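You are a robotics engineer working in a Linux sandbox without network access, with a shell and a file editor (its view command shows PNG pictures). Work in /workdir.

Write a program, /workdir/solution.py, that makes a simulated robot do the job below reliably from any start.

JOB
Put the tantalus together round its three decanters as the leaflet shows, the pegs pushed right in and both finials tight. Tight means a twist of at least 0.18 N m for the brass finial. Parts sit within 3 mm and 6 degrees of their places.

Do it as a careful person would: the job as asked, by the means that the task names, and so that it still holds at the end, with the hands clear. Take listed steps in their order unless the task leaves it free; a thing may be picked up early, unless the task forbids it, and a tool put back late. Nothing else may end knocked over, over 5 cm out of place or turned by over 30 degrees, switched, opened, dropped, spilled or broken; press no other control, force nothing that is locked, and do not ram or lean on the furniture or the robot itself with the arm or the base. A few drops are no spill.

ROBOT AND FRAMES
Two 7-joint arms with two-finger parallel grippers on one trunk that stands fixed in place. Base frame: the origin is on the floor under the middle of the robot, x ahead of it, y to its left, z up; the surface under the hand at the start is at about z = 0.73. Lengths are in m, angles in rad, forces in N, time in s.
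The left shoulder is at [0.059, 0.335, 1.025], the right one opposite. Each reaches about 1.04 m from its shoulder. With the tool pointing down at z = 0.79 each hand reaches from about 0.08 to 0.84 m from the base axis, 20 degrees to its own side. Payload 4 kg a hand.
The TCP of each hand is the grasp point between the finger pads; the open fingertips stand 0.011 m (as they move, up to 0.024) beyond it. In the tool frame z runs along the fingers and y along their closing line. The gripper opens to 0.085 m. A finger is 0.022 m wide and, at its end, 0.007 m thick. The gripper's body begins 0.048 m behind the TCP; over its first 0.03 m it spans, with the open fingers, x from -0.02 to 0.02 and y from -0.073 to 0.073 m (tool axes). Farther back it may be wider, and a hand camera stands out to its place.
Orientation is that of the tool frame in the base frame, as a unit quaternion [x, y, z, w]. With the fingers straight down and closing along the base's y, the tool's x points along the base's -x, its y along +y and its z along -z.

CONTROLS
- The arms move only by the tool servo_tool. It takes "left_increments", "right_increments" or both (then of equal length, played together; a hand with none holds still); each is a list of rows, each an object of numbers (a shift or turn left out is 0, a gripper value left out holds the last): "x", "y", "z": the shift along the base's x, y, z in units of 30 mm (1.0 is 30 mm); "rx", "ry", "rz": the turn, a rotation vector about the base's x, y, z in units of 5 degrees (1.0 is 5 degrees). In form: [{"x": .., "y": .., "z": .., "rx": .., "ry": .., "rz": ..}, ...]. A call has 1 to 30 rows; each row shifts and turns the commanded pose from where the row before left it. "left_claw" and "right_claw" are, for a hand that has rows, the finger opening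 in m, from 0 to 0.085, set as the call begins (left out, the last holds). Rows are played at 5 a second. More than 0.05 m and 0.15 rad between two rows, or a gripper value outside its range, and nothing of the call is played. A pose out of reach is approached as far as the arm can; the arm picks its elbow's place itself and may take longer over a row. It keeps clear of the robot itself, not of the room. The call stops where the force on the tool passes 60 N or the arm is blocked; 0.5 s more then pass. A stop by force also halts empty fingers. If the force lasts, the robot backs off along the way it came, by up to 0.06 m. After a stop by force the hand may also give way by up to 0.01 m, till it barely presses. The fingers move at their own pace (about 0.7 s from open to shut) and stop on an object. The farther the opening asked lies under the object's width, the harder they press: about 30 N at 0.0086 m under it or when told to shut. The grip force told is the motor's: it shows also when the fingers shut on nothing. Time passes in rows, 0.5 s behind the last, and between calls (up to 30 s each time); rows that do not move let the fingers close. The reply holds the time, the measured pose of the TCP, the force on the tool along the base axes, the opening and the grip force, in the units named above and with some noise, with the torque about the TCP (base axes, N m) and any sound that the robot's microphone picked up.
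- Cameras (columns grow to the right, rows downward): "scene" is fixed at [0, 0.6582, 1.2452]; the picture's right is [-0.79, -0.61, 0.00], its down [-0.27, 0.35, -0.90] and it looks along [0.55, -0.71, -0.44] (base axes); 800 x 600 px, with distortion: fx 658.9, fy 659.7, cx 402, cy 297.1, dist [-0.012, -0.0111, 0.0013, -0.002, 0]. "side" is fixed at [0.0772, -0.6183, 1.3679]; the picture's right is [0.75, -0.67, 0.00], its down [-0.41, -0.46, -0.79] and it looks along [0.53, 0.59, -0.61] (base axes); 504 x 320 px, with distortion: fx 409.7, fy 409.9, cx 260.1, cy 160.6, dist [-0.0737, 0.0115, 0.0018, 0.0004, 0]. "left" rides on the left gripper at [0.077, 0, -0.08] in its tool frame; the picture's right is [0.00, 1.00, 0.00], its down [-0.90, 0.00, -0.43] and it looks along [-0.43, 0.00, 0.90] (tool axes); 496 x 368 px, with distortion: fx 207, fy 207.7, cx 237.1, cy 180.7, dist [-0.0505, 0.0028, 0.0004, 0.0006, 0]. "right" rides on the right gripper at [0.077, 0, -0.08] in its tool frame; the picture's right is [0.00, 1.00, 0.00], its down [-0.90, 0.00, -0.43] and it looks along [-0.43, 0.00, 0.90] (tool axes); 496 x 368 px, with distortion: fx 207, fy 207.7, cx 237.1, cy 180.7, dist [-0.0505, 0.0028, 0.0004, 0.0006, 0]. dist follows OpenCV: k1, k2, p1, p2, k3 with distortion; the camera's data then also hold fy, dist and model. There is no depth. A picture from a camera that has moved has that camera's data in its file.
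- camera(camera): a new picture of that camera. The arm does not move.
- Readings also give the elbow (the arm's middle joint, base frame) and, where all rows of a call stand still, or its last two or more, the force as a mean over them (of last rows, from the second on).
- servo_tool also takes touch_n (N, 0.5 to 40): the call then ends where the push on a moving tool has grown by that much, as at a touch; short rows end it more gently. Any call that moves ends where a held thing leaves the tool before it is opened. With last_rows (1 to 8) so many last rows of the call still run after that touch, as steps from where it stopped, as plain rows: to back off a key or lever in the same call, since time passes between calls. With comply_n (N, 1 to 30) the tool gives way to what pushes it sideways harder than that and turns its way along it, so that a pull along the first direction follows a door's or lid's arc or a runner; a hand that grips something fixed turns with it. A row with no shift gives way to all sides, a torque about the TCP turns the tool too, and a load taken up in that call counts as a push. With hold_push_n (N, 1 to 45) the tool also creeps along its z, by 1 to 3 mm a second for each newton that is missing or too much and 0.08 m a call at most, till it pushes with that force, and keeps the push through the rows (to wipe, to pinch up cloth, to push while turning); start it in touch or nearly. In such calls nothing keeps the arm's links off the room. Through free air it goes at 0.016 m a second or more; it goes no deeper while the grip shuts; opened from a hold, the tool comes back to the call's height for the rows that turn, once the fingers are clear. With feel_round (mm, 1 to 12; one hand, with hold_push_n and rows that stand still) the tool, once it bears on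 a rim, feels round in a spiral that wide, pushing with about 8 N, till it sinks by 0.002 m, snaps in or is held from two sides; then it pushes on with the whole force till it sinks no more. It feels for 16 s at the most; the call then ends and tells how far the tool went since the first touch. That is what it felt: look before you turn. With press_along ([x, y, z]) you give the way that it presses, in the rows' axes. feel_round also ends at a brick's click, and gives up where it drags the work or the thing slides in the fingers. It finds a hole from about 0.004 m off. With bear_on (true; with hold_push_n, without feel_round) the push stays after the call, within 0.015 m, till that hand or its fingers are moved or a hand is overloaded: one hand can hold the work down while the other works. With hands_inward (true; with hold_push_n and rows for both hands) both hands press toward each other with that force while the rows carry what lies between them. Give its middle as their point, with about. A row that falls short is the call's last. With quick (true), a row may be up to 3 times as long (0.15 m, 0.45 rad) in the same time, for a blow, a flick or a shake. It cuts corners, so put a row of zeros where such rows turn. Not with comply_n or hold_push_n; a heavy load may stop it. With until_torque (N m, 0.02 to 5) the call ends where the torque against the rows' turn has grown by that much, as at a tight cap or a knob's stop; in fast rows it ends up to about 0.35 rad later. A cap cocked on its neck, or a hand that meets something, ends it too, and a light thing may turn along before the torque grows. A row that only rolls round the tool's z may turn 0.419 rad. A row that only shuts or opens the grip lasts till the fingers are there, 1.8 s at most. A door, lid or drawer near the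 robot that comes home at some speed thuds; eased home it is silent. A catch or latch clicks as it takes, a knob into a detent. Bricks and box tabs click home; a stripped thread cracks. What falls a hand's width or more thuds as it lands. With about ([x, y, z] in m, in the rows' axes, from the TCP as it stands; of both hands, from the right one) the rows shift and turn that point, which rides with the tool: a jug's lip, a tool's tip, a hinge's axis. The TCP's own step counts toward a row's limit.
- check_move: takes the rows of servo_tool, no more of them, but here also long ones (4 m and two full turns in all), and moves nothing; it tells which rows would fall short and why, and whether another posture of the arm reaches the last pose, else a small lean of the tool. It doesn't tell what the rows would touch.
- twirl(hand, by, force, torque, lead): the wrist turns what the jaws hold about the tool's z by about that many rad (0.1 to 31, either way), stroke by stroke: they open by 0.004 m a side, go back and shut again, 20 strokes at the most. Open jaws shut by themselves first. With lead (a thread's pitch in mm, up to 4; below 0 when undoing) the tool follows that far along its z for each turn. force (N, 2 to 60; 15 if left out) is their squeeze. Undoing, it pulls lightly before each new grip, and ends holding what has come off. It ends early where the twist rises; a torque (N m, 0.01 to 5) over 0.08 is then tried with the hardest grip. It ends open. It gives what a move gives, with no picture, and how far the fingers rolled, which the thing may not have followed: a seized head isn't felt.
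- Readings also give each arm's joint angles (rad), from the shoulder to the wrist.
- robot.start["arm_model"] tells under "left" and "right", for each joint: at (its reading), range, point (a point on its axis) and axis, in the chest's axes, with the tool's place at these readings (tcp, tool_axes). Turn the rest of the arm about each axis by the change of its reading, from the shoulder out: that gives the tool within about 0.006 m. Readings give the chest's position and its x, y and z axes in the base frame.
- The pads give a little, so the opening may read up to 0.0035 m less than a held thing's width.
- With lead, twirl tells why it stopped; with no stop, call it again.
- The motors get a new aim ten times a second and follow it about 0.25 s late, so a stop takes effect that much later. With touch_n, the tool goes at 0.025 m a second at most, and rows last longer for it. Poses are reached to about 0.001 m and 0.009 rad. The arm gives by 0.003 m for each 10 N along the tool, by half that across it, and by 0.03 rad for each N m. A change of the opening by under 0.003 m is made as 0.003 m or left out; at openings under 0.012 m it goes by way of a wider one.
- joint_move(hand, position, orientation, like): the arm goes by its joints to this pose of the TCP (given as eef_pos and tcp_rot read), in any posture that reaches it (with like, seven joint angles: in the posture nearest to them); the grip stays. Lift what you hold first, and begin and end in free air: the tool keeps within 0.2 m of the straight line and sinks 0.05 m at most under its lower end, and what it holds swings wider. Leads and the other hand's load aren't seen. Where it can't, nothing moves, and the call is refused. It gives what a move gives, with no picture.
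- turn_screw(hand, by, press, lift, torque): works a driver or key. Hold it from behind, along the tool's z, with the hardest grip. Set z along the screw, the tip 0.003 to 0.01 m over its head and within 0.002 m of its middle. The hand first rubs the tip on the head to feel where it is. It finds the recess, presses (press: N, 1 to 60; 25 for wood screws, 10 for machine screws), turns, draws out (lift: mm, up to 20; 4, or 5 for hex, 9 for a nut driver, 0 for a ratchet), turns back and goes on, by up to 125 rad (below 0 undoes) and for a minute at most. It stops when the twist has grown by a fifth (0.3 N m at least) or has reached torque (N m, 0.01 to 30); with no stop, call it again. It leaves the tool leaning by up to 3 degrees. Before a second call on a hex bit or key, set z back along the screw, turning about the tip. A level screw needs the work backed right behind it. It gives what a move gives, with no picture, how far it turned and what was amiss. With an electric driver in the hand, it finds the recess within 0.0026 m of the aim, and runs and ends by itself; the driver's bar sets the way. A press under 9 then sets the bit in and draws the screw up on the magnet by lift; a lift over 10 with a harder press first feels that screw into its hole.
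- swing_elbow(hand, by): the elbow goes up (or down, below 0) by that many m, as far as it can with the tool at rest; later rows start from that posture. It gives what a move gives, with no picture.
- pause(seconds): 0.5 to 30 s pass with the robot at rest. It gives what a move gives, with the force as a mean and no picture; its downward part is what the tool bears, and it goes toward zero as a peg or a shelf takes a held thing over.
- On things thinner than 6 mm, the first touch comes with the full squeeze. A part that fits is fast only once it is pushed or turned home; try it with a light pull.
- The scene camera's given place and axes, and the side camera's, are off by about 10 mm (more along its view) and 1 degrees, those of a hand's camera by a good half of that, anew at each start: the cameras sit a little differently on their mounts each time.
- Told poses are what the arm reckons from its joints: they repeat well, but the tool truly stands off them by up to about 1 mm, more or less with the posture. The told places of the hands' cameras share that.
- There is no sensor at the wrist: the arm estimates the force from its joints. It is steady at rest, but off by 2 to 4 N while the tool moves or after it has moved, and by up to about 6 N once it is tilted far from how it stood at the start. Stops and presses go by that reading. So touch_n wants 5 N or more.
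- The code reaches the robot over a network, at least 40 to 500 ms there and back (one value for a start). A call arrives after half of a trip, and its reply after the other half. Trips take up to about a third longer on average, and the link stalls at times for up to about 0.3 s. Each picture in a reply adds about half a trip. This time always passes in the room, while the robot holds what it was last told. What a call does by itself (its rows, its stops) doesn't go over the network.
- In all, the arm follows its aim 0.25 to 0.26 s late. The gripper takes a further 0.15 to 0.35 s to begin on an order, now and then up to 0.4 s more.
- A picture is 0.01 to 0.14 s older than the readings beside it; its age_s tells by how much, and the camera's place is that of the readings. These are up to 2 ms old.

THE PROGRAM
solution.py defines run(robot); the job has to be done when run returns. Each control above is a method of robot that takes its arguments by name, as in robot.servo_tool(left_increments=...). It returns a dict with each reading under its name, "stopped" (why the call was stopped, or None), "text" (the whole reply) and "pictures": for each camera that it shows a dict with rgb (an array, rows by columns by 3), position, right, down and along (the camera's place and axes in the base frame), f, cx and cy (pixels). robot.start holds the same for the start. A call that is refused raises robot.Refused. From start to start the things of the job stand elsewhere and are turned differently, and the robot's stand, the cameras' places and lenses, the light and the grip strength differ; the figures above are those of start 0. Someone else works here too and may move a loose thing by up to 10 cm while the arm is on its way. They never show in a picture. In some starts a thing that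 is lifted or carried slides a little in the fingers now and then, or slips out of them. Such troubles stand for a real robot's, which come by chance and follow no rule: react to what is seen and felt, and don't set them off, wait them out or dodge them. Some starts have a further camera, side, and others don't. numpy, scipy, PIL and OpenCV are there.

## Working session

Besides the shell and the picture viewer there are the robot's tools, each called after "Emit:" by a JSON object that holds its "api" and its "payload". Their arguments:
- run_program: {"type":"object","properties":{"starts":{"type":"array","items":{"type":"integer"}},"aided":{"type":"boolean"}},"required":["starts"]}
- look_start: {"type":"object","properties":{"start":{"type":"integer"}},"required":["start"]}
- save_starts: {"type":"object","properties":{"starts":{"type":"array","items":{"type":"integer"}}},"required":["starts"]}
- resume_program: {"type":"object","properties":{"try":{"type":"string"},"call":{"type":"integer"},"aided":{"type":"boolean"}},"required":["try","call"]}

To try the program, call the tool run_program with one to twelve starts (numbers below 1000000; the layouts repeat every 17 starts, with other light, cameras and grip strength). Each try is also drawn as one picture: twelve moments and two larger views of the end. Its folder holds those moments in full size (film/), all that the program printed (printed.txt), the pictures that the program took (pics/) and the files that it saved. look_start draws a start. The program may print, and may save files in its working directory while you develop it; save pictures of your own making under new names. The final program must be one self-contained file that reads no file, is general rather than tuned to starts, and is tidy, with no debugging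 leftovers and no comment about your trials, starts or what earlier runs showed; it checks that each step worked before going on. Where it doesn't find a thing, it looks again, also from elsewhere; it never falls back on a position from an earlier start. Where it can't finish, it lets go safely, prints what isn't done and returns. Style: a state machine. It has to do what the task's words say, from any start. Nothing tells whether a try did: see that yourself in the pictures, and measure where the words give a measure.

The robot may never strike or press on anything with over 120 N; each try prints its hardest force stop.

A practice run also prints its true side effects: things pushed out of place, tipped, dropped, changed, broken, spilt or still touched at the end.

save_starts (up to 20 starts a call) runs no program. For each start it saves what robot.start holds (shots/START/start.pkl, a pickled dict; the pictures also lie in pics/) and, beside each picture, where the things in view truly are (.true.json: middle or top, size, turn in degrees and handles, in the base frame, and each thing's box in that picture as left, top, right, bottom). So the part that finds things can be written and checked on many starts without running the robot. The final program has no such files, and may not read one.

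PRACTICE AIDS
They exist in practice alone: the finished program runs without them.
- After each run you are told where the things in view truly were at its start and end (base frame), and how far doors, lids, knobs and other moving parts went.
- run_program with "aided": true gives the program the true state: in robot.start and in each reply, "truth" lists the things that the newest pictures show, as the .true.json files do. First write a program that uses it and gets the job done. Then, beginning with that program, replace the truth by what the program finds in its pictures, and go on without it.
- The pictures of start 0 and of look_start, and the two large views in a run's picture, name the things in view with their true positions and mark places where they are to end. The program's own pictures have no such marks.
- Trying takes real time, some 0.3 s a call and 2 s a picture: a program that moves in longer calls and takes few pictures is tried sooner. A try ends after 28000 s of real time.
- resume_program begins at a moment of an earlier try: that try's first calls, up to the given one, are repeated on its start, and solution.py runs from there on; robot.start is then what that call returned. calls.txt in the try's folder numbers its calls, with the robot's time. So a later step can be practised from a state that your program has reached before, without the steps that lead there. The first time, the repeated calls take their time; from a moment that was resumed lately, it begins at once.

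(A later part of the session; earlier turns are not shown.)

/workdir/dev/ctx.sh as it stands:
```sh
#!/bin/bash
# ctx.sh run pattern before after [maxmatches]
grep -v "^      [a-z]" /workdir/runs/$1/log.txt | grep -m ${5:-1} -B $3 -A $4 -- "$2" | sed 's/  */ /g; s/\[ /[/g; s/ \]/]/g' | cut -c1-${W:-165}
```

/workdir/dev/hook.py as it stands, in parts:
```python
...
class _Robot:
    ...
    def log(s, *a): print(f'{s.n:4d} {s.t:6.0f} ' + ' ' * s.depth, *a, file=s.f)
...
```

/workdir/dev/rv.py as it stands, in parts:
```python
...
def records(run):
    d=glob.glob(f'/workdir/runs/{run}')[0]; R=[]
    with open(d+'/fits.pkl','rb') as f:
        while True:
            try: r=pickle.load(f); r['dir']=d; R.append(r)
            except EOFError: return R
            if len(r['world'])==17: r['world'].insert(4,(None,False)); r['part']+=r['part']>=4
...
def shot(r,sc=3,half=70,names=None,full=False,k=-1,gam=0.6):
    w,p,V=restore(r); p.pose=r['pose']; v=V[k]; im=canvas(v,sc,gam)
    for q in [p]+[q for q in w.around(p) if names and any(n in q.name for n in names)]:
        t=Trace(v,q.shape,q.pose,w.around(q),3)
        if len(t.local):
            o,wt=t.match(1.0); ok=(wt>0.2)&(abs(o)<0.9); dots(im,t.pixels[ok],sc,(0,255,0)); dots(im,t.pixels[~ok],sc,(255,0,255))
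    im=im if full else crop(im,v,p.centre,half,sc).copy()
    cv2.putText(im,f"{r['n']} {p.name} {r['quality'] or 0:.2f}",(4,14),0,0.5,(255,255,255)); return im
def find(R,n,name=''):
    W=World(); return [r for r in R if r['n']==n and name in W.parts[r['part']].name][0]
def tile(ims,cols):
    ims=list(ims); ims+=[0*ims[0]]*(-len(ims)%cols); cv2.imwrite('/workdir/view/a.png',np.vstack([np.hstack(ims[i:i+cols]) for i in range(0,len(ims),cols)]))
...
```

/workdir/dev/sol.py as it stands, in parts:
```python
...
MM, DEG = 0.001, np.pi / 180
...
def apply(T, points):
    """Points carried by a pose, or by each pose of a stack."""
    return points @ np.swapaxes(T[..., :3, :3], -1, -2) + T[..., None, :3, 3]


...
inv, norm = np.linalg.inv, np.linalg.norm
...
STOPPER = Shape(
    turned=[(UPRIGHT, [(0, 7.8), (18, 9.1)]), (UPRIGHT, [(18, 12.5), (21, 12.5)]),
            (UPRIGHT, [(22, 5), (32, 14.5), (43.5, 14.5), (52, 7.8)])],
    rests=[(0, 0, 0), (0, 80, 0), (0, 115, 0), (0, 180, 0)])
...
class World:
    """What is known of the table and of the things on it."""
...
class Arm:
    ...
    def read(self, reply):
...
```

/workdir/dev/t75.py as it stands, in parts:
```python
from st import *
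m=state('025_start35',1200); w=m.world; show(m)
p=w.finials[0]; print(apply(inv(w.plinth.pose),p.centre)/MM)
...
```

Emit:
{"api": "run_program", "payload": {"starts": [68,69,75,81], "aided": true}}

```text
start 68: the program ran to its end; ended at 2468 s after 1289 calls; force stops 0; side effects: none; picture: runs/036_start68/film.png
truly, at the start (base frame, m): tantalus plinth middle [0.528, -0.004, 0.747], turned -93.0 degrees; green decanter middle [0.776, 0.292, 0.797], turned 141.0 degrees; green stopper middle [0.478, 0.292, 0.756], turned -23.0 degrees; red decanter middle [0.447, 0.221, 0.797], turned 5.0 degrees; red stopper middle [0.435, 0.129, 0.756], turned 125.0 degrees; blue decanter middle [0.587, 0.227, 0.797], turned 90.0 degrees; blue stopper middle [0.38, 0.078, 0.756], turned 15.0 degrees; locking bar middle [0.679, -0.03, 0.759], turned -90.0 degrees; end post middle [0.481, -0.217, 0.753], turned 81.0 degrees; brass peg middle [0.385, 0.018, 0.746], turned 90.0 degrees; end post middle [0.597, -0.295, 0.753], turned 86.0 degrees; brass peg middle [0.385, -0.038, 0.746], turned 90.0 degrees; brass finial middle [0.336, -0.087, 0.743], turned -168.0 degrees; brass finial middle [0.397, -0.115, 0.743], turned -85.0 degrees
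truly, at the end (base frame, m): tantalus plinth middle [0.547, 0.002, 0.747], turned -97.0 degrees; green decanter middle [0.556, 0.074, 0.817], turned -120.0 degrees; green stopper middle [0.556, 0.074, 0.893], turned -30.0 degrees; red decanter middle [0.548, 0.001, 0.817], turned -2.0 degrees; red stopper middle [0.548, 0.001, 0.893], turned 119.0 degrees; blue decanter middle [0.539, -0.07, 0.817], turned 82.0 degrees; blue stopper middle [0.538, -0.069, 0.893], turned 8.0 degrees; locking bar middle [0.548, 0.002, 0.952], turned 83.0 degrees; end post middle [0.563, 0.128, 0.842], turned 82.0 degrees; brass peg middle [0.544, 0.131, 0.749], turned 82.0 degrees; end post middle [0.531, -0.125, 0.843], turned 82.0 degrees; brass peg middle [0.512, -0.123, 0.749], turned 82.0 degrees; brass finial middle [0.563, 0.128, 0.95], turned -177.0 degrees; brass finial middle [0.532, -0.124, 0.95], turned -73.0 degrees; top end middle [0.503, 0.765, 0.752], turned -90.0 degrees
bar: the bar is not where it was
The tantalus is together.
time 2468 calls 1289 cpu 148 mem 230

start 69: the program ran to its end; ended at 4320 s after 2157 calls; force stops 0; side effects: tan stopper red broken; picture: runs/036_start69/film.png
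truly, at the start (base frame, m): tantalus plinth middle [0.691, -0.058, 0.747], turned -99.0 degrees; green decanter middle [0.796, 0.202, 0.797], turned 63.0 degrees; green stopper middle [0.463, -0.196, 0.756], turned -20.0 degrees; red decanter middle [0.578, 0.232, 0.797], turned 134.0 degrees; red stopper middle [0.566, 0.009, 0.756], turned -45.0 degrees; blue decanter middle [0.697, 0.248, 0.797], turned 11.0 degrees; blue stopper middle [0.484, 0.259, 0.756], turned -13.0 degrees; locking bar middle [0.81, -0.019, 0.759], turned 90.0 degrees; end post middle [0.678, -0.25, 0.753], turned 90.0 degrees; brass peg middle [0.535, -0.032, 0.746], turned 90.0 degrees; end post middle [0.617, -0.358, 0.753], turned 113.0 degrees; brass peg middle [0.535, -0.088, 0.746], turned 90.0 degrees; brass finial middle [0.579, -0.149, 0.743], turned -124.0 degrees; brass finial middle [0.482, -0.31, 0.743], turned -9.0 degrees
truly, at the end (base frame, m): tantalus plinth middle [0.629, -0.079, 0.747], turned -88.0 degrees; green decanter middle [0.627, -0.007, 0.817], turned 63.0 degrees; green stopper middle [0.715, -0.464, 0.756], turned -20.0 degrees; red decanter middle [0.629, -0.08, 0.817], turned 103.0 degrees; red stopper middle [-6.847, 4.452, -59.993], turned -99.0 degrees; blue decanter middle [0.631, -0.149, 0.817], turned 13.0 degrees; blue stopper middle [0.631, -0.15, 0.893], turned -18.0 degrees; locking bar middle [0.611, -0.629, 0.759], turned 120.0 degrees; end post middle [0.625, 0.049, 0.842], turned 92.0 degrees; brass peg middle [0.605, 0.049, 0.749], turned 92.0 degrees; end post middle [0.633, -0.207, 0.842], turned 92.0 degrees; brass peg middle [0.613, -0.207, 0.749], turned 91.0 degrees; brass finial middle [0.64, -0.494, 0.743], turned -122.0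 degrees; brass finial middle [0.482, -0.31, 0.743], turned -9.0 degrees
move_plinth: the red stopper is not where it was
stoppers: the red stopper is not seen in its place
survey: not found: red stopper
survey: not found: red stopper
survey: not found: red stopper
survey: not found: red stopper
survey: not found: red stopper
survey: not found: red stopper
survey: not found: red stopper
survey: not found: red stopper
survey: not found: red stopper
survey: not found: red stopper
survey: not found: red stopper
survey: not found: red stopper
Not done: 2 of the stoppers, 1 of the bar, 2 of the finials
time 4319 calls 2157 cpu 267 mem 233

start 75: the program ran to its end; ended at 1895 s after 1013 calls; force stops 0; side effects: none; picture: runs/036_start75/film.png
truly, at the start (base frame, m): tantalus plinth middle [0.555, -0.056, 0.747], turned -94.0 degrees; green decanter middle [0.751, 0.206, 0.797], turned 124.0 degrees; green stopper middle [0.368, 0.274, 0.756], turned 73.0 degrees; red decanter middle [0.505, 0.199, 0.797], turned 118.0 degrees; red stopper middle [0.363, 0.183, 0.756], turned 148.0 degrees; blue decanter middle [0.625, 0.183, 0.797], turned 88.0 degrees; blue stopper middle [0.439, 0.28, 0.756], turned -56.0 degrees; locking bar middle [0.701, -0.029, 0.759], turned -101.0 degrees; end post middle [0.592, -0.262, 0.753], turned 88.0 degrees; brass peg middle [0.435, -0.032, 0.746], turned 90.0 degrees; end post middle [0.566, -0.371, 0.753], turned 65.0 degrees; brass peg middle [0.435, -0.088, 0.746], turned 90.0 degrees; brass finial middle [0.418, -0.154, 0.743], turned 12.0 degrees; brass finial middle [0.431, -0.325, 0.743], turned 161.0 degrees; tantalus leaflet middle [0.897, -0.063, 0.863], turned -89.0 degrees
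truly, at the end (base frame, m): tantalus plinth middle [0.54, -0.086, 0.747], turned -90.0 degrees; green decanter middle [0.54, -0.014, 0.817], turned 122.0 degrees; green stopper middle [0.54, -0.014, 0.893], turned 73.0 degrees; red decanter middle [0.54, -0.086, 0.817], turned 123.0 degrees; red stopper middle [0.54, -0.086, 0.893], turned 157.0 degrees; blue decanter middle [0.541, -0.158, 0.817], turned 89.0 degrees; blue stopper middle [0.541, -0.158, 0.893], turned -57.0 degrees; locking bar middle [0.54, -0.087, 0.952], turned 90.0 degrees; end post middle [0.539, 0.042, 0.843], turned 90.0 degrees; brass peg middle [0.519, 0.042, 0.749], turned 90.0 degrees; end post middle [0.54, -0.214, 0.843], turned 89.0 degrees; brass peg middle [0.52, -0.214, 0.749], turned 90.0 degrees; brass finial middle [0.539, 0.042, 0.95], turned 5.0 degrees; brass finial middle [0.54, -0.214, 0.95], turned 131.0 degrees; top end middle [0.553, 0.715, 0.752], turned -90.0 degrees
The tantalus is together.
time 1894 calls 1013 cpu 99 mem 215

start 81: the program ran to its end; ended at 2706 s after 1283 calls; force stops 0; side effects: none; picture: runs/036_start81/film.png
truly, at the start (base frame, m): tantalus plinth middle [0.623, 0.055, 0.747], turned -88.0 degrees; green decanter middle [0.753, 0.239, 0.797], turned -171.0 degrees; green stopper middle [0.529, -0.062, 0.756], turned 129.0 degrees; red decanter middle [0.548, 0.285, 0.797], turned 86.0 degrees; red stopper middle [0.552, 0.371, 0.756], turned 119.0 degrees; blue decanter middle [0.652, 0.321, 0.797], turned -42.0 degrees; blue stopper middle [0.524, 0.141, 0.756], turned 97.0 degrees; locking bar middle [0.765, 0.042, 0.759], turned -91.0 degrees; end post middle [0.712, -0.154, 0.753], turned 78.0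 degrees; brass peg middle [0.485, 0.068, 0.746], turned 90.0 degrees; end post middle [0.625, -0.268, 0.753], turned 86.0 degrees; brass peg middle [0.485, 0.012, 0.746], turned 90.0 degrees; brass finial middle [0.56, -0.19, 0.743], turned 83.0 degrees; brass finial middle [0.432, -0.139, 0.743], turned 135.0 degrees
truly, at the end (base frame, m): tantalus plinth middle [0.605, 0.013, 0.747], turned -87.0 degrees; green decanter middle [0.602, 0.084, 0.817], turned -166.0 degrees; green stopper middle [0.602, 0.084, 0.893], turned 164.0 degrees; red decanter middle [0.605, 0.012, 0.817], turned 90.0 degrees; red stopper middle [0.605, 0.012, 0.893], turned 127.0 degrees; blue decanter middle [0.609, -0.059, 0.817], turned -42.0 degrees; blue stopper middle [0.609, -0.059, 0.893], turned 105.0 degrees; locking bar middle [0.605, 0.012, 0.952], turned -87.0 degrees; end post middle [0.599, 0.14, 0.842], turned 92.0 degrees; brass peg middle [0.579, 0.14, 0.749], turned 92.0 degrees; end post middle [0.612, -0.115, 0.843], turned 92.0 degrees; brass peg middle [0.592, -0.116, 0.749], turned 92.0 degrees; brass finial middle [0.612, -0.115, 0.95], turned 49.0 degrees; brass finial middle [0.599, 0.14, 0.95], turned 119.0 degrees
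make_room: the bar slipped out of the fingers
bar: the bar slipped out of the fingers
The tantalus is together.
time 2706 calls 1283 cpu 143 mem 237
```

```bash
cd /workdir/dev; W=160 bash ctx.sh 036_start69 "red stopper is not seen" 42 1; grep -n "SOUND" ../runs/036_start69/log.txt | head
```

```text
 852 1656 r [-0.1 0.2 -0.1] F [1.9 -1.9 17.2]
 853 1658 r [-0.2 0.2 -0.2] F [1.7 -2.2 20.2]
 854 1660 r [-1.4 -0.5 0.] F [1.3 -1. 18.8]
 855 1663 r [0.2 -0.4 0.] F [0.7 -0.7 14.1]
 856 1665 r [-0.5 0.1 0.] F [0.9 -1.3 11.2]
 857 1667 r [1.1 0.2 0.] F [0.6 -3.1 6.9]
 858 1669 r [-0.6 0.3 0.] F [1.3 -2.1 3.4]
 858 1669 -> gone 0.7 21
 859 1669 fit red stopper held q 1.00 x1 d [4.6 -7.7 -1.7 -0.2 -0.3 0.] err [6.8 -12.3 4.1] tilt 0/6
 860 1673 line_up 
 861 1673 fit red stopper held q 1.00 x1 d [0. 0. 0. 0. 0. 0.] err [7.2 -11.5 4.4] tilt 1/7
 861 1673 host red decanter UNSEEN x1 d [0.2 -0. -0. 0. 0. 0.] err [-0.9 0.4 -0.] tilt 0/0
 862 1676 SWING right [0.91, 0.87, 0.57, 0.98, 0.09, 1.36, -1.54] -> [0.87, 0.86, 0.46, 0.98, 0.18, 1.37, -1.59] elbow [0.272, -0.089, 1.297] None
 864 1678 go r [616 -62 956 0 30 122] n2 2s twist 87/76 bend 1.42 q [0.89, 0.866, 0.463, 0.995, 0.176, 1.346, -1.621]
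 866 1679 fit red stopper held q 1.00 x1 d [2.4 -3.8 -0.9 0. 0. 0.] err [9.3 -16.1 3.1] tilt 0/6
 866 1679 host red decanter UNSEEN x1 d [0.2 -0. -0. 0. 0. 0.] err [-0.9 0.4 -0.] tilt 0/0
 871 1688 fit red stopper held q 1.00 x1 d [0. 0. 0. 0. 0. 0.] err [9.4 -15.3 3.7] tilt 0/6
 871 1688 host red decanter UNSEEN x2 d [0.2 -0. -0. 0. 0. 0.] err [-0.9 0.4 -0.] tilt 0/0
 877 1699 lower F [-0.7 -2.1 -1.1]
 880 1705 -> [0.2 0.4 -5.6 -0.1 0. -0.] F [-1.1 -1.7 -0.2]
 880 1705 push 14.4 lim 20
 881 1707 r [0.1 -0.1 -2.4] F [-1.3 -1.5 0.]
 882 1709 r [-0.3 0.9 0.] F [-2. -1.4 3.]
 883 1711 r [0.5 -0.1 0.1] F [-1.9 0.1 6.2]
 884 1714 r [-0.1 -0.1 -0.1] F [-1.4 1.1 8.3]
 885 1716 r [0.1 0.1 0.] F [-2.1 2.8 11.]
 886 1718 r [-0.1 0.7 -0.4] F [-2.3 2.6 14.9]
 887 1720 r [-0.2 -0.9 0.] F [-1.8 3.5 17.8]
 888 1722 r [0.5 0.3 -0.1] F [-3.4 3. 22.7]
 889 1724 r [0.4 -1.3 0.1] F [-1.3 3. 17.7]
 890 1726 r [-1.1 -0.5 0.3] F [0.3 1.6 14.7]
 891 1729 r [0.1 0.3 -0.1] F [0.3 0.6 12.3]
 892 1731 r [0. -0.2 0.] F [0.8 0.3 7.7]
 893 1733 r [-0.7 -0.6 0.2] F [1.4 -0.2 5.2]
 894 1735 r [0.2 0.7 -0.3] F [-0.8 -0.1 2.3]
 894 1735 -> gone 2.9 23
 895 1735 fit red stopper held q 1.00 x1 d [0. 0. 0. 0. 0. 0.] err [9. -16.5 3.] tilt 0/8
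 896 1740 SOUND crash
 898 1742 measure 
 898 1742 host red decanter UNSEEN x1 d [0.2 -0. -0. 0. 0. 0.] err [-1.9 1.4 -0.] tilt 0/0
 898 1742 fit red stopper q 0.09 x1 d [0.2 0.1 0.1 -0. -0.1 -0.] err [7474.3 -4530.5 60891.1] tilt 0/31
 898 1742 -> out inf
 898 1742 SETBACK the red stopper is not seen in its place
 898 1742 RECOVER cpu 114
551: 896   1740   SOUND crash
```

```bash
cd /workdir && for s in 68 75 81; do echo "== $s bar:" $(awk '/INJECT bar/{b=1} / FINIALS/{b=0} b' runs/036_start$s/log.txt | grep -E "^ *[0-9]+ +[0-9]+     -> \[" | sed 's/.*-> \[//' | awk '{print $3}'); awk '/INJECT finial/{b=1; printf "\nF:"} /twirl/{b=0} b&&/-> \[/{l=$0; sub(/.*-> \[/,"",l); split(l,a," "); printf " <%s>", a[3]} b&&/fit finial held/{l=$0; sub(/.*err /,"",l); sub(/ tilt.*/,"",l); gsub(/  */," ",l); e=l} b&&/ lower /{printf " %s", e}' runs/036_start$s/log.txt; echo; done
```

```text
== 68 bar: 13.3 24.5 -0.2

F: [-0.3 -1.3 0.7] <0.4> [ 0.3 -1.2 0.5] <0.5>
F: [ 0. -1.6 -1.2] <-0.8> [ 0.5 -1.4 -1.2] <4.1> [ 0.2 -1.1 -1.2] <-0.5> [ 0.1 -1. -0.7] <4.6> [-0.1 -1. -1. ] <-0.4> [ 0.7 -0.2 -0.2] <4.9> [ 0.6 -0.5 0. ] <-0.2> [-0.2 -0.2 0.1] <0.3>
== 75 bar: 13.8 3.6

F: [-0. 0.5 0.1] <-0.> [ 0.2 0.7 -0.3] <-0.4>
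F: [-0.3 -0.4 -1.5] <-1.> [ 0.3 -0.4 -1.5] <-0.8>
== 81 bar: 19.6 12.3 25.3 14.5 25.2 26. 16.3 2.9

F: [-0.1 -0.3 -0.3] <0.2> [-0. -0.4 0. ] <0.2>
F: [ 0.8 0. -0.1] <0.3> [ 0.6 -0. 0.4] <0.3>
```

```bash
cd /workdir; awk '$1>=790 && $1<=853' runs/036_start69/log.txt | sed 's/  */ /g' | cut -c1-150 | awk '/take red stopper/{b=1} b' | head -50; echo; awk '/ BAR /{b=1} / FINIALS/{b=0} b' runs/036_start81/log.txt | grep "fit bar\|-> \[\|take\|host" | sed 's/  */ /g' | tail -75 | awk '/-> \[/{print a; print b; print c; print} {a=b; b=c; c=$0}' | cut -c1-140
```

```text
 805 1570 take red stopper right [ 534. -381. 755. 0. -50. 46.] -> [623. -73. 917. 0. 30. 123.] 
 808 1581 go r [ 505 -410 791 0 -50 46] n4 11s twist 168/167 bend 0.87 q [-0.559, 0.866, 0.239, 2.114, -1.522, 1.051, -0.216]
 809 1581 fit red stopper q 0.77 x1 d [-6.3 -4. 0. 0.1 0.2 1.2] err [-6.3 -4.7 0.7] tilt 80/86
 814 1588 fit red stopper q 0.84 x1 d [-0.4 -0.6 0. 0.4 0.4 3. ] err [-6.7 -5.2 0.7] tilt 80/86
 819 1595 fit red stopper q 0.77 x1 d [-0.8 0.8 0. 0.4 0.5 3.9] err [-7.5 -4.4 0.7] tilt 80/86
 825 1606 fit red stopper q 0.69 x2 d [0.9 2. 0. 0.4 0.7 4.6] err [-6.6 -2.4 0.7] tilt 80/86
 831 1618 -> w 29.1 F [ 0.3 -1.2 -2.3]
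 833 1624 go r [623 -71 954 0 30 123] n3 6s twist 91/77 bend 1.40 q [0.922, 0.878, 0.578, 1.014, 0.089, 1.314, -1.557]
 833 1624 insert 
 833 1624 line_up 
 834 1624 fit red stopper held q 1.00 x1 d [ 1.9 -2.6 -0.6 0. 0.1 0. ] err [ 1.5 -5. 6.7] tilt 0/8
 834 1624 host red decanter UNSEEN x1 d [ 0.2 -0. -0. 0. 0. 0. ] err [-1.9 0.4 -0. ] tilt 0/0
 839 1632 fit red stopper held q 1.00 x1 d [0. 0. 0. 0. 0. 0.] err [ 1.1 -4.7 7. ] tilt 0/8
 839 1632 host red decanter UNSEEN x2 d [ 0.2 -0. -0. 0. 0. 0. ] err [-1.9 0.4 -0. ] tilt 0/0
 844 1641 lower F [ 0.1 -1.7 -1.4]
 846 1644 -> [ 0.2 0.1 11.6 0.3 0.1 0. ] F [-0.1 -1.5 -0.4]
 846 1644 push 31.6 lim 20
 847 1646 r [0.1 0. 0. ] F [-0.7 -1.5 3.5]
 848 1648 r [ 0.2 0.1 -0.1] F [-1.2 -1.7 6.3]
 849 1650 r [ 0.2 -0.1 0. ] F [ 1.1 -1.6 10.5]
 850 1652 r [ 0.4 -0.1 -0.2] F [ 0.9 -1.6 13.1]
 851 1654 r [ 0. 0.1 -0.1] F [ 1.8 -1.8 15.6]
 852 1656 r [-0.1 0.2 -0.1] F [ 1.9 -1.9 17.2]
 853 1658 r [-0.2 0.2 -0.2] F [ 1.7 -2.2 20.2]

 883 1697 fit bar held q 1.00 x1 d [0. 0. 0. 0. 0. 0.] err [ 0.7 -0.7 0.3] tilt 0/3 yaw -87.1/-87.0
 883 1697 host post ok x4 d [ 1. 0. -0. -0. -0. 0.1] err [-0.2 -0.5 0.4] tilt 0/0 yaw 92.8/92.0
 883 1697 host post ok x4 d [ 1.4 0.3 -0. 0.1 0.1 0.2] err [-0.5 0. 0.4] tilt 0/0 yaw 93.0/93.0
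 893 1714 -> [-0.3 -0.1 12.3 -0.1 -0.1 0.3] F [ 2.1 1.8 -1.3]
 916 1744 fit bar held q 1.00 x1 d [ 0. 0. 0.4 0.2 -0.1 -0.1] err [ 0.1 1.7 -0.5] tilt 0/3 yaw -86.9/-86.0
 916 1744 host post ok x4 d [ 0.7 -2.7 -0. 0. 0. 0.1] err [-0.4 -1.3 -0.6] tilt 0/1 yaw 92.8/93.0
 916 1744 host post ok x4 d [ 1.8 -0.3 -0. 0. 0. 0.2] err [-0.2 -0.6 0.4] tilt 0/0 yaw 92.9/93.0
 926 1760 -> [-0.2 0.7 25.3 0.3 -0.1 0.1] F [ 2.4 -0.2 0.7]
 940 1776 fit bar held q 1.00 x1 d [0. 0. 0. 0. 0. 0.] err [ 0.2 0.3 -0. ] tilt 0/1 yaw -87.0/-87.0
 940 1776 host post ok x3 d [ 1.1 -0.1 -0. 0. -0. 0.2] err [-0.1 -0.6 0.4] tilt 0/0 yaw 92.9/93.0
 940 1776 host post ok x3 d [ 1.3 -0.1 -0. 0.1 0. 0.3] err [-0.6 -0.5 0.4] tilt 0/0 yaw 93.1/93.0
 946 1787 -> [ 0.4 0.3 14.5 -0.4 0.2 0.2] F [ 1.5 1. -1.6]
 972 1820 fit bar held q 1.00 x1 d [ 0. -0.2 0. -0.1 0.1 0. ] err [ 0.3 1.2 -0.4] tilt 0/3 yaw -86.9/-86.0
 972 1820 host post ok x5 d [ 1.2 -0.2 -0. -0. -0. 0.2] err [-0.1 -0.7 0.4] tilt 0/0 yaw 93.0/93.0
 972 1820 host post ok x5 d [ 1.7 -0.1 -0. 0. 0. 0.2] err [-0.2 -0.4 0.4] tilt 0/0 yaw 92.9/93.0
 980 1834 -> [ 0.6 0.2 25.2 0.2 -0.5 0.2] F [ 1.8 -0.3 0. ]
1000 1858 fit bar held q 1.00 x1 d [0. 0. 0. 0. 0. 0.] err [-0.6 0.6 0.6] tilt 0/1 yaw -86.9/-86.0
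1000 1858 host post ok x4 d [ 0.9 -0.2 -0. 0. -0. 0.2] err [-0.3 -0.7 0.4] tilt 0/0 yaw 92.9/93.0
1000 1858 host post ok x4 d [ 1.9 -0.1 -0. 0. 0. 0.2] err [-0.1 -0.3 0.4] tilt 0/0 yaw 93.0/93.0
1006 1869 -> [-0.1 0.7 26. 0.3 -0.1 0.4] F [ 1.3 0.6 -0.7]
1024 1890 fit bar held q 1.00 x1 d [0. 0. 0. 0. 0. 0.] err [0.2 0.4 2.9] tilt 0/0 yaw -87.4/-87.0
1024 1890 host post ok x3 d [ 1.3 -0.2 -0. 0. -0. 0.2] err [ 0. -0.7 0.4] tilt 0/0 yaw 92.9/93.0
1024 1890 host post ok x3 d [ 1.7 -0.2 -0. 0. 0. 0.3] err [-0.2 -0.4 0.4] tilt 0/0 yaw 93.0/93.0
1034 1908 -> [-0.1 -0.4 16.3 0.1 0.1 0.3] F [ 1. 1.5 -1.9]
1057 1937 fit bar held q 1.00 x1 d [-0. -0.3 0. -0. 0.1 0.1] err [0.2 1. 1.2] tilt 0/4 yaw -86.9/-86.0
1057 1937 host post ok x4 d [ 1.1 0.1 -0. -0. -0. 0.1] err [-0.1 -0.4 0.4] tilt 0/0 yaw 92.9/93.0
1057 1937 host post ok x4 d [ 1.3 -0.2 0. 0. 0. 0.1] err [-0.6 -0.5 0.5] tilt 0/0 yaw 92.8/93.0
1068 1956 -> [ 0.2 0.2 2.9 0.2 -0. 0.2] F [1.9 0.4 1.4]
```

```bash
cd /workdir; for f in runs/02[3-9]*/log.txt runs/03[56]*/log.txt; do awk -v F=$(basename $(dirname $f)) '/take .* stopper/{t=$0; l=""} /fit .* stopper q .* x2 /{if ($NF !~ /\/[0-9]$/) {l=$0; sub(/ d \[[^]]*\]/,"",l); gsub(/  */," ",l); print F, (t ~ /stop$/ ? "STOP":"FIT"), l; n=1} else n=0} n&&/stopper held/{h=$0; sub(/.*err/,"",h); gsub(/  */," ",h)} n&&/-> gone/{print "        ", h, $(NF-1), $NF; if (++c>3) {n=0}} /STOPPERS|SETBACK/{n=0;c=0}' $f; done | cut -c1-130
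```

```text
024_start26 STOP  255 470 fit green stopper q 0.75 x2 
024_start26 STOP  284 515 fit red stopper q 0.72 x2 
025_start19 FIT  937 1507 fit green stopper q 0.79 x2 err [-1.1 -0.5 0.2] tilt 85/86
          [-0.4 -0.9 0.8] tilt 0/1 11.1 22
025_start26 STOP  923 1557 fit red stopper q 0.45 x2 err [-1.4 0.1 0. ] tilt 180/180
025_start26 FIT  959 1620 fit red stopper q 0.71 x2 err [3.7 0.4 0.7] tilt 80/86
          [1. 0.1 3.2] tilt 0/6 19.1 21
026_start42 STOP  393 658 fit green stopper q 0.79 x2 err [ 0.1 -0.5 -0.5] tilt 115/115
          [0.9 1.6 0.6] tilt 1/2 19.4 12
          [0.9 1.6 0.6] tilt 1/2 43.9 10
          [0.9 1.6 0.6] tilt 1/2 23.8 24
          [0.9 1.6 0.6] tilt 1/2 11.2 17
027_start42 STOP  391 598 fit green stopper q 0.82 x2 err [ 0.2 -0.6 -0.5] tilt 115/115
          [0.2 0.4 0.3] tilt 0/1 61.7 14
          [0.2 0.4 0.3] tilt 0/1 0.0 0
          [0.2 0.4 0.3] tilt 0/1 23.2 24
          [0.2 0.4 0.3] tilt 0/1 61.4 11
028_start59 STOP  288 498 fit green stopper q 0.82 x2 err [ 1. -0.6 -0.5] tilt 115/115
          [ 1.4 -0.3 -0.6] tilt 1/0 63.6 9
          [ 1.4 -0.3 -0.6] tilt 1/0 0.0 0
          [ 1.4 -0.3 -0.6] tilt 1/0 21.0 22
          [ 1.4 -0.3 -0.6] tilt 1/0 61.6 11
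035_start115 FIT  904 1550 fit green stopper q 0.71 x2 err [ 1. -0.7 1. ] tilt 86/86
          [-0. 1.4 1. ] tilt 0/0 12.4 22
035_start115 FIT  977 1688 fit blue stopper q 0.88 x2 err [-1. 0.9 1.2] tilt 86/86
          [0.3 1.9 0.9] tilt 0/0 11.3 23
036_start69 STOP  300 592 fit red stopper q 0.72 x2 
          [ 2.9 2. -3.6] tilt 80/86 63.2 7
          [ 2.9 2. -3.6] tilt 80/86 0.0 0
          [ 2.9 2. -3.6] tilt 80/86 22.5 25
036_start69 FIT  825 1606 fit red stopper q 0.69 x2 err [-6.6 -2.4 0.7] tilt 80/86
          [ 1.1 -4.7 7. ] tilt 0/8 0.7 21
          [ 9.4 -15.3 3.7] tilt 0/6 2.9 23
```

```bash
cd /workdir/dev; cat > t110.py <<'E'
from rv import *
R=records('036_start69')
ims=[shot(find(R,n,'stopper'),4,45) for n in (809,814,819,825,834,859,866,895)]
tile(ims,4)
print([t for t in find(R,814,'stopper')['truth'] if t['name']=='red stopper'])
E
python3 t110.py
```

```text
[{'name': 'red stopper', 'centre': [0.55, -0.364, 0.743], 'size': [0.03, 0.03, 0.052], 'yaw': -46.0, 'tilt': 86, 'foot_top_z': [0.722, 0.765]}]
```

View /workdir/view/a.png

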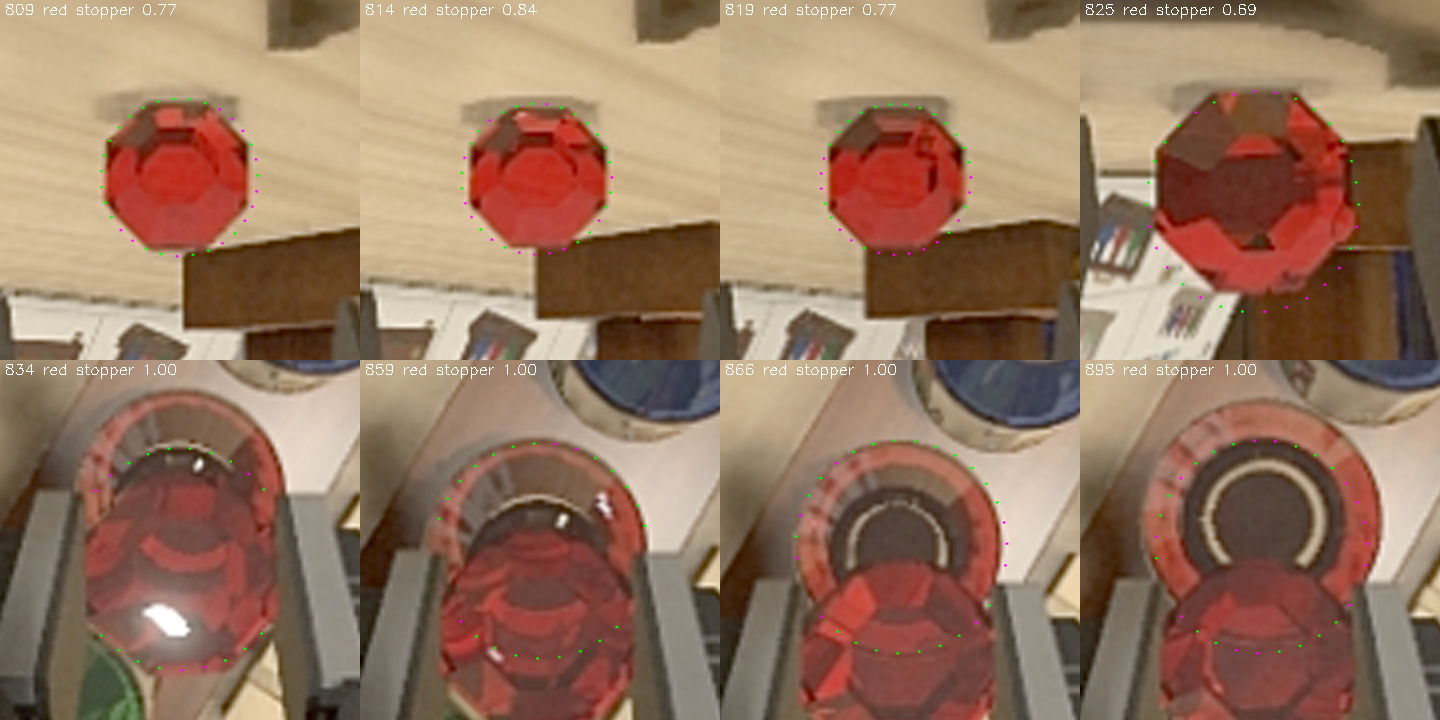

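```bash
cd /workdir/dev; cat > t111.py <<'E'
import glob,re,os
import numpy as np
num=lambda s:[float(x) for x in re.findall(r'-?\d+\.?\d*',s)]
rows=[]
for f in sorted(glob.glob('/workdir/runs/02[4-9]*/log.txt')+glob.glob('/workdir/runs/03[56]*/log.txt')):
    L=open(f).read().split('\n'); part=None; ins=False; out=[]
    for i,l in enumerate(L):
        if ' take ' in l: part='stopper' in l; ins=False; lean=num(l.split('->')[1])[3:5]; sl=0
        if ' insert' in l: ins=True
        if part and ins and 'stopper held' in l:
            d=num(l.split(' d ')[1].split(']')[0]); e=num(l.split('err')[1].split(']')[0]) if 'err' in l else [0,0,0]
            if np.linalg.norm(d[:3])>0.5: out.append(f'(slid {np.linalg.norm(d[:3]):.0f} ez {e[2]:.0f})')
        if part and ins and ' lower ' in l:
            f0=num(l.split('F')[1])[2]; z=num(L[i+1].split('->')[1])[2] if '->' in L[i+1] else 99
            j=next((k for k in range(i,min(i+80,len(L))) if '-> gone' in L[k]),None)
            if j is None or z==99: continue
            g,F=num(L[j].split('gone')[1]); out.append(f'[{lean[1]:.0f}°] {z+13:.0f}>{z+13-g:.0f}')
        if 'STOPPERS' in l or 'SETBACK' in l: ins=False
    if out: print(os.path.basename(os.path.dirname(f))[1:].replace('_start','/'),' '.join(out).replace('[0°] ','').replace('[-0°] ',''))
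E
python3 t111.py
```

```text
24/21 [-30°] 14>-1 (slid 1 ez -2) 12>-2
24/22 [-15°] 14>10 [15°] 10>-1 [15°] 11>-0
24/28 [-30°] 13>-2 [15°] 11>-2 (slid 8 ez -10) [-15°] 13>-1
24/29 [15°] 17>1 12>-0 [-15°] 13>9
24/31 12>-0 12>0 [15°] 12>-0
24/32 11>0 [15°] 12>0 [15°] 11>-0 (slid 3 ez -4)
24/37 [15°] 13>-0 14>8
25/19 12>-0 [60°] 11>0 13>0 (slid 2 ez -1)
25/21 [-15°] 13>-0 [-15°] 12>-1 21>20 13>-0
25/26 [15°] 11>-0 (slid 2 ez 2) [30°] 20>1 [-15°] 14>10
25/34 (slid 3 ez -4) 12>-4 16>4 [15°] 12>0
25/35 [15°] 12>-0 [15°] 13>0 (slid 3 ez -3) 18>17
25/36 16>-0 11>-0 13>-0
25/38 [-30°] 14>-0 12>0 [15°] 11>-0 (slid 10 ez -10)
25/39 [15°] 11>-0 (slid 5 ez -5) [-15°] 18>0 [15°] 13>-0
26/35 [15°] 12>0 [15°] 12>-0 [15°] 12>-1
26/41 11>-1 [-15°] 12>-1 (slid 24 ez -26) [15°] 14>6
26/44 [15°] 17>3 (slid 2 ez 2) [15°] 12>0 [15°] 11>-0
26/45 [15°] 11>0 [-15°] 11>-0 [-15°] 10>-0
26/46 (slid 6 ez -6) [15°] 10>-6 13>8 [-15°] 11>-0
26/47 13>-0 [-15°] 10>-0 [15°] 13>-2
27/42 15>-0 (slid 6 ez -6) [15°] 9>-6 13>1
27/43 16>-0 [15°] 12>0 [15°] 16>-0
27/48 12>-0 13>3 [-15°] 16>-0
27/49 11>-0 [15°] 12>-0 [15°] 12>-1
27/50 [15°] 12>0 [15°] 13>0 [15°] 11>-0
27/51 13>10 12>-0 13>-0
27/52 [15°] 11>-5 [15°] 21>19 [15°] 12>-0 [15°] 14>11
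27/53 12>-0 (slid 1 ez -2) (slid 2 ez -3) 10>-3 10>-0
28/54 11>-2 [15°] 13>-0 (slid 3 ez -4) 11>-0
28/55 [-30°] 12>0 [-15°] 13>3 [15°] 12>-0
28/56 [15°] 14>0 [15°] 12>-0 [-15°] 9>-0
28/57 [15°] 11>-0 [15°] 11>-1 [-15°] 13>-0
28/58 12>-1 [15°] 12>-2 (slid 10 ez -13) [15°] 11>0
28/59 10>0 13>8 [15°] 11>-0
28/60 [15°] 11>0 [15°] 7>-7 [15°] 7>-7 [-15°] 10>-1 7>-7 [-15°] 6>-8 7>-7 (slid 1 ez -2) 7>-7 [30°] 7>-7 (slid 3 ez -3) [15°] 7>-7 [-15°] 8>-7 [-30°] 8>-7 [15°] 6>-8 [-15°] 8>-7 [30°] 7>-7 (slid 3 ez -2) (slid 4 ez -4) 7>-7 (slid 1 ez -5) 7>-7
28/61 [15°] 13>0 (slid 10 ez -10) [15°] 13>-1 [15°] 12>-0
28/62 [15°] 14>5 [-15°] 12>-0 [-15°] 13>-0 (slid 38 ez -39)
29/60 (slid 8 ez 2) [15°] 10>2 [15°] 12>-1 [15°] 11>-1
29/63 [15°] 16>6 14>0 [-15°] 12>-0
29/64 14>-0 [15°] 13>0 [15°] 13>-0
29/65 12>-1 [15°] 11>-0 12>-8 (slid 8 ez -16)
29/66 11>-1 [15°] 12>0 [15°] 14>-0
29/67 (slid 4 ez -5) [15°] 9>-5 (slid 2 ez -6) (slid 6 ez -6) [15°] 9>-6 [15°] 13>0
35/103 [15°] 12>-6 [15°] 12>-4 (slid 2 ez -5) [15°] 14>13 (slid 2 ez 1)
35/107 [-15°] 21>19 (slid 4 ez -5) [-15°] 13>-9 (slid 34 ez -45) [-15°] 11>-0 [15°] 12>-0
35/109 12>-0 [-15°] 21>21 [-15°] 21>21 [-15°] 21>20 [-15°] 18>17 [-15°] 13>10 [-15°] 16>10
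35/115 11>-0 [-90°] 13>1 [-30°] 12>1
36/68 (slid 3 ez -3) 13>-3 13>9 12>-0
36/69 [15°] 11>0 (slid 3 ez 7) [30°] 25>24 (slid 9 ez 4) (slid 5 ez 3) [30°] 7>4
36/75 11>-0 [-15°] 10>-0 [-15°] 10>-0
36/81 11>-0 13>9 [15°] 11>-0
```

```bash
cd /workdir/dev; cat > t112.py <<'E'
from rv import *
import re,os
num=lambda s:[float(x) for x in re.findall(r'-?\d+\.?\d*',s)]
W=World()
for run in ('025_start21','027_start52','035_start107','035_start109','025_start35','024_start29','026_start44','027_start43','025_start36'):
    R=[r for r in records(run) if r['kind']=='load' and 'stopper' in W.parts[r['part']].name]
    L=open(f'/workdir/runs/{run}/log.txt').read().split('\n'); part=False
    for i,l in enumerate(L):
        if ' take ' in l: part='stopper' in l and not l.strip().endswith('stop')
        if part and ' lower ' in l and num(L[i+1].split('->')[1])[2]>2.5:
            n=int(l.split()[0]); a=[r for r in R if r['n']<=n][-1]; b=[r for r in R if r['n']>n][0]
            def rel(r):
                nm=W.parts[r['part']].name; T={t['name']:t for t in r['truth']}
                s,d=T.get(nm),T.get(nm.replace('stopper','decanter'))
                return ((np.array(s['centre'])-d['centre'])/MM-(0,0,76),s['tilt'],d['tilt'],'err',((apply(r['prior'],STOPPER.middle)[0]-s['centre'])/MM).round(1)) if s and d else None
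            steps=[]
            for k in L[i+3:i+16]:
                if ' F ' not in k: break
                v=num(k.split('[',1)[1]); steps.append(f'{v[2]:.1f}/{v[5]:.0f}')
            print(run,n,round(num(L[i+1].split('->')[1])[2]+13,1),*rel(a),'|',*rel(b)[:3]); print('     ',' '.join(steps))
E
python3 t112.py | sed 's/  */ /g'
```

```text
025_start21 824 20.8 [ 2. 0. 35.] 0 5 err [ 0.3 2.2 -0.5] | [ 3. -1. 19.] 1 5
 0.0/1 -0.1/4 -0.1/6 0.0/9 0.0/12 0.0/14 -0.2/17 0.1/20 0.2/17 0.0/14 0.0/11 -0.1/10 0.0/4
027_start52 701 21.1 [-3. -3. 34.] 0 5 err [ 0.5 -0.1 -0.2] | [-1. 2. 17.] 3 0
 0.0/2 -0.1/6 0.2/8 -0.1/12 -0.8/14 -0.4/17 -0.7/20 0.1/16 -0.4/12 0.0/9 0.0/7 -2.9/0
035_start107 714 21.0 [-2. -3. 34.] 1 5 err [ 0.6 -0.6 -0.1] | [-1. 1. 18.] 6 0
 0.0/3 -0.1/7 -0.3/9 -0.1/11 -0.2/14 -0.3/17 -0.6/20 -0.1/23 -0.3/19 -0.1/15 -0.1/14 0.0/10 -1.9/4
035_start109 849 21.1 [ 1. -3. 35.] 0 5 err [-0.7 0.3 -0.3] | [ 1. -3. 18.] 0 5
 0.0/4 -0.1/7 0.1/10 -0.2/13 0.1/17 0.0/20 0.0/23 -0.2/20 0.2/17 0.0/13 0.0/11 0.1/7 -0.2/4
035_start109 874 20.9 [ 1. -3. 34.] 0 5 err [-1.1 0.9 0.1] | [ 3. -3. 18.] 1 5
 -0.1/4 0.0/8 0.0/10 0.0/12 0.1/17 0.0/19 -0.1/24 0.0/20 0.1/16 0.1/13 0.0/9 -0.3/7 0.4/5
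035_start109 896 20.9 [ 0. -4. 35.] 0 5 err [-0.2 1.1 -0.1] | [-2. 1. 19.] 3 0
 -0.1/2 0.0/7 -0.2/10 -0.1/13 -0.1/16 -0.8/19 0.3/16 -0.6/13 0.3/10 0.0/5 -1.5/-1
035_start109 923 17.5 [ 1. 0. 38.] 3 0 err [-1. 1. -1.] | [ 2. -2. 17.] 3 0
 0.0/3 0.0/7 0.0/10 0.0/12 -0.1/17 0.1/18 -0.1/23 0.0/18 0.1/16 0.1/13 0.1/10 -0.3/7 -0.1/4
035_start109 1043 15.9 [ 1. 0. 37.] 0 0 err [-0.2 0.7 0.2] | [0. 1. 8.] 0 0
 0.0/6 -0.5/8 -1.0/11 -1.0/13 -1.1/15 -0.8/18 -1.0/20 -0.5/22 -1.0/18 -0.1/14 0.0/8 0.0/5
025_start35 904 18.2 [-3. -1. 37.] 1 5 err [ 0.6 -1. -2.5] | [ 1. 2. 15.] 3 0
 0.0/3 0.0/6 -0.1/9 0.0/12 0.0/16 -0.7/19 -0.1/22 0.0/18 -0.6/14 -0.1/11 0.2/7 -4.2/2
024_start29 677 16.6 [-1. -1. 36.] 0 0 err [0.4 0. 1. ] | [-1. 0. -1.] 0 0
 0.0/6 0.0/9 -0.8/10 -1.0/13 -0.9/13 -0.7/16 -0.8/18 -0.7/21 -0.9/22 -1.2/23 -3.1/21 -2.1/22 -3.5/22
026_start44 627 17.2 [ 0. 0. 34.] 1 0 err [ 1.2 -0.7 3. ] | [0. 0. 0.] 1 0
 0.0/4 0.0/7 -1.0/10 -0.4/12 -0.8/14 -0.8/16 -1.0/19 -1.4/18 -2.4/19 -2.1/18 -2.7/19 -1.2/20 -0.1/24
027_start43 722 15.9 [ 0. -1. 37.] 0 0 err [0.7 1. 0.3] | [ 0. 0. -1.] 1 0
 0.0/5 -0.4/8 -1.5/8 -0.7/10 -0.6/12 -0.9/14 -1.2/16 -1.1/19 -2.4/18 -2.6/18 -2.9/18 -1.7/18 -0.1/23
027_start43 868 15.6 [ 0. 0. 37.] 0 0 err [ 0.1 -0.2 0.2] | [ 1. -1. -1.] 0 0
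 0.1/6 -0.6/5 -1.0/9 -1.2/10 -0.5/12 -0.9/14 -0.9/17 -0.5/19 -1.8/19 -2.7/18 -3.2/18 -1.8/19 -0.9/21
```

```bash
cd /workdir; for r in 025_start21 027_start52 035_start107 035_start109 025_start35; do echo "== $r"; grep -B9 -m1 -A1 "fit .* decanter q .* tilt [0-9]/[3-6]" runs/$r/log.txt | grep -v "plinth\|measure" | sed 's/  */ /g' | cut -c1-130 | tail -6; done; echo; grep -h -A1 "fit .* decanter q .* tilt" runs/02[4-9]*/log.txt runs/03[56]*/log.txt | awk '/fit/{t=$NF} /-> out/{print t, $NF}' | awk '{split($1,a,"/"); k=(a[2]>2?"T":"L"); printf "%s:%s,%s ", k, a[1], $2}' | tr ' ' '\n' | sort | awk '/^T/{printf "%s ",$0} /^L/{split($0,a,","); h[int(a[2]*2+100.5)]++} END{for(k=90;k<110;k++) if(h[k]) printf "\n%.1f %d",(k-100)/2,h[k]}'
```

```text
== 025_start21
 607 1191 fit green decanter held q 1.00 x1 d [0. 0. 0. 0. 0. 0.] err [-1.1 -1.4 -0.6] tilt 0/0
 615 1204 lower F [-0.9 0.2 -4.1]
 617 1208 -> [-0.8 0.5 5.8 -0. -0.2 -0.1] F [-1.7 0.7 -2.8]
 618 1208 fit green decanter held q 1.00 x1 d [0. 0. 0. 0. 0. 0.] err [ 0.2 -0.4 -0.1] tilt 0/1
 621 1214 fit green decanter q 0.23 x1 d [ 0.7 -0.2 0.1 0.2 0.2 -0. ] err [ 5. 3.9 -2.9] tilt 0/5
 621 1214 -> out inf
== 027_start52
 504 928 lower F [-0.6 -0.5 -2.7]
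 506 931 -> [ 0.8 0.1 5.2 -0.1 0.3 -0.3] F [-0.8 -0.5 -2.2]
 507 933 lower F [-0.5 2.2 -2.6]
 509 936 -> [ 0.8 1.4 5.1 0.2 -0. 0.1] F [-1.5 0.1 -3.5]
 512 940 fit red decanter q 0.56 x1 d [ 0.1 1.4 -0.2 -0.7 -0. 0. ] err [-1.6 -2.8 -3.2] tilt 1/5
 512 940 -> out -0.2
== 035_start107
 622 1237 -> [ 0.2 -0.9 4.7 -0.5 0.2 -0.1] F [ 0.8 -0.5 1.8]
 623 1239 lower F [2. 0.6 1.2]
 626 1245 -> [ 0.6 1.2 4.3 -0.2 0.1 0.2] F [ 2.1 -0.2 1.9]
 626 1245 -> out 4.3
 629 1249 fit red decanter q 0.55 x1 d [ 0.7 0.4 1. 0.1 0.1 -0. ] err [-1.4 -3.9 -2. ] tilt 0/5
 629 1249 -> out 1.0
== 035_start109
 741 1220 -> [ 0.9 -1.3 5.4 -0.2 -0.1 0.3] F [ 2.5 1.6 -2.9]
 742 1222 lower F [ 3.9 3.9 -2.5]
 744 1225 -> [ 0.4 0.6 5.7 -0. 0. 0.3] F [ 3. 1.6 -2.2]
 744 1225 -> out 5.7
 747 1229 fit green decanter q 0.92 x1 d [-0.4 0.8 -0.2 -0. -0.1 -0. ] err [-1.2 -2.1 -3.2] tilt 0/6
 747 1229 -> out -0.2
== 025_start35
 650 1092 fit red decanter held q 1.00 x1 d [0. 0. 0. 0. 0. 0.] err [ 2.1 0.4 -1. ] tilt 0/1
 652 1095 lower F [-1.1 0.3 -2.2]
 654 1099 -> [ 1.4 -0.4 4.3 -0.2 0.1 -0. ] F [-1.3 0.4 -1.6]
 655 1099 fit red decanter held q 1.00 x1 d [0. 0. 0. 0. 0. 0.] err [ 2.4 0.5 -0.4] tilt 0/1
 658 1103 fit red decanter q 0.63 x1 d [ 0.3 1.8 0.3 -0.5 0. 0. ] err [-1.5 -1.1 -2.7] tilt 0/5
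 658 1103 -> out 0.3

T:0,-0.2 T:0,0.3 T:0,1.0 T:0,inf T:1,-0.2 T:1,-2.0 
-0.5 10
0.0 58
0.5 70
1.0 8
1.5 5
```

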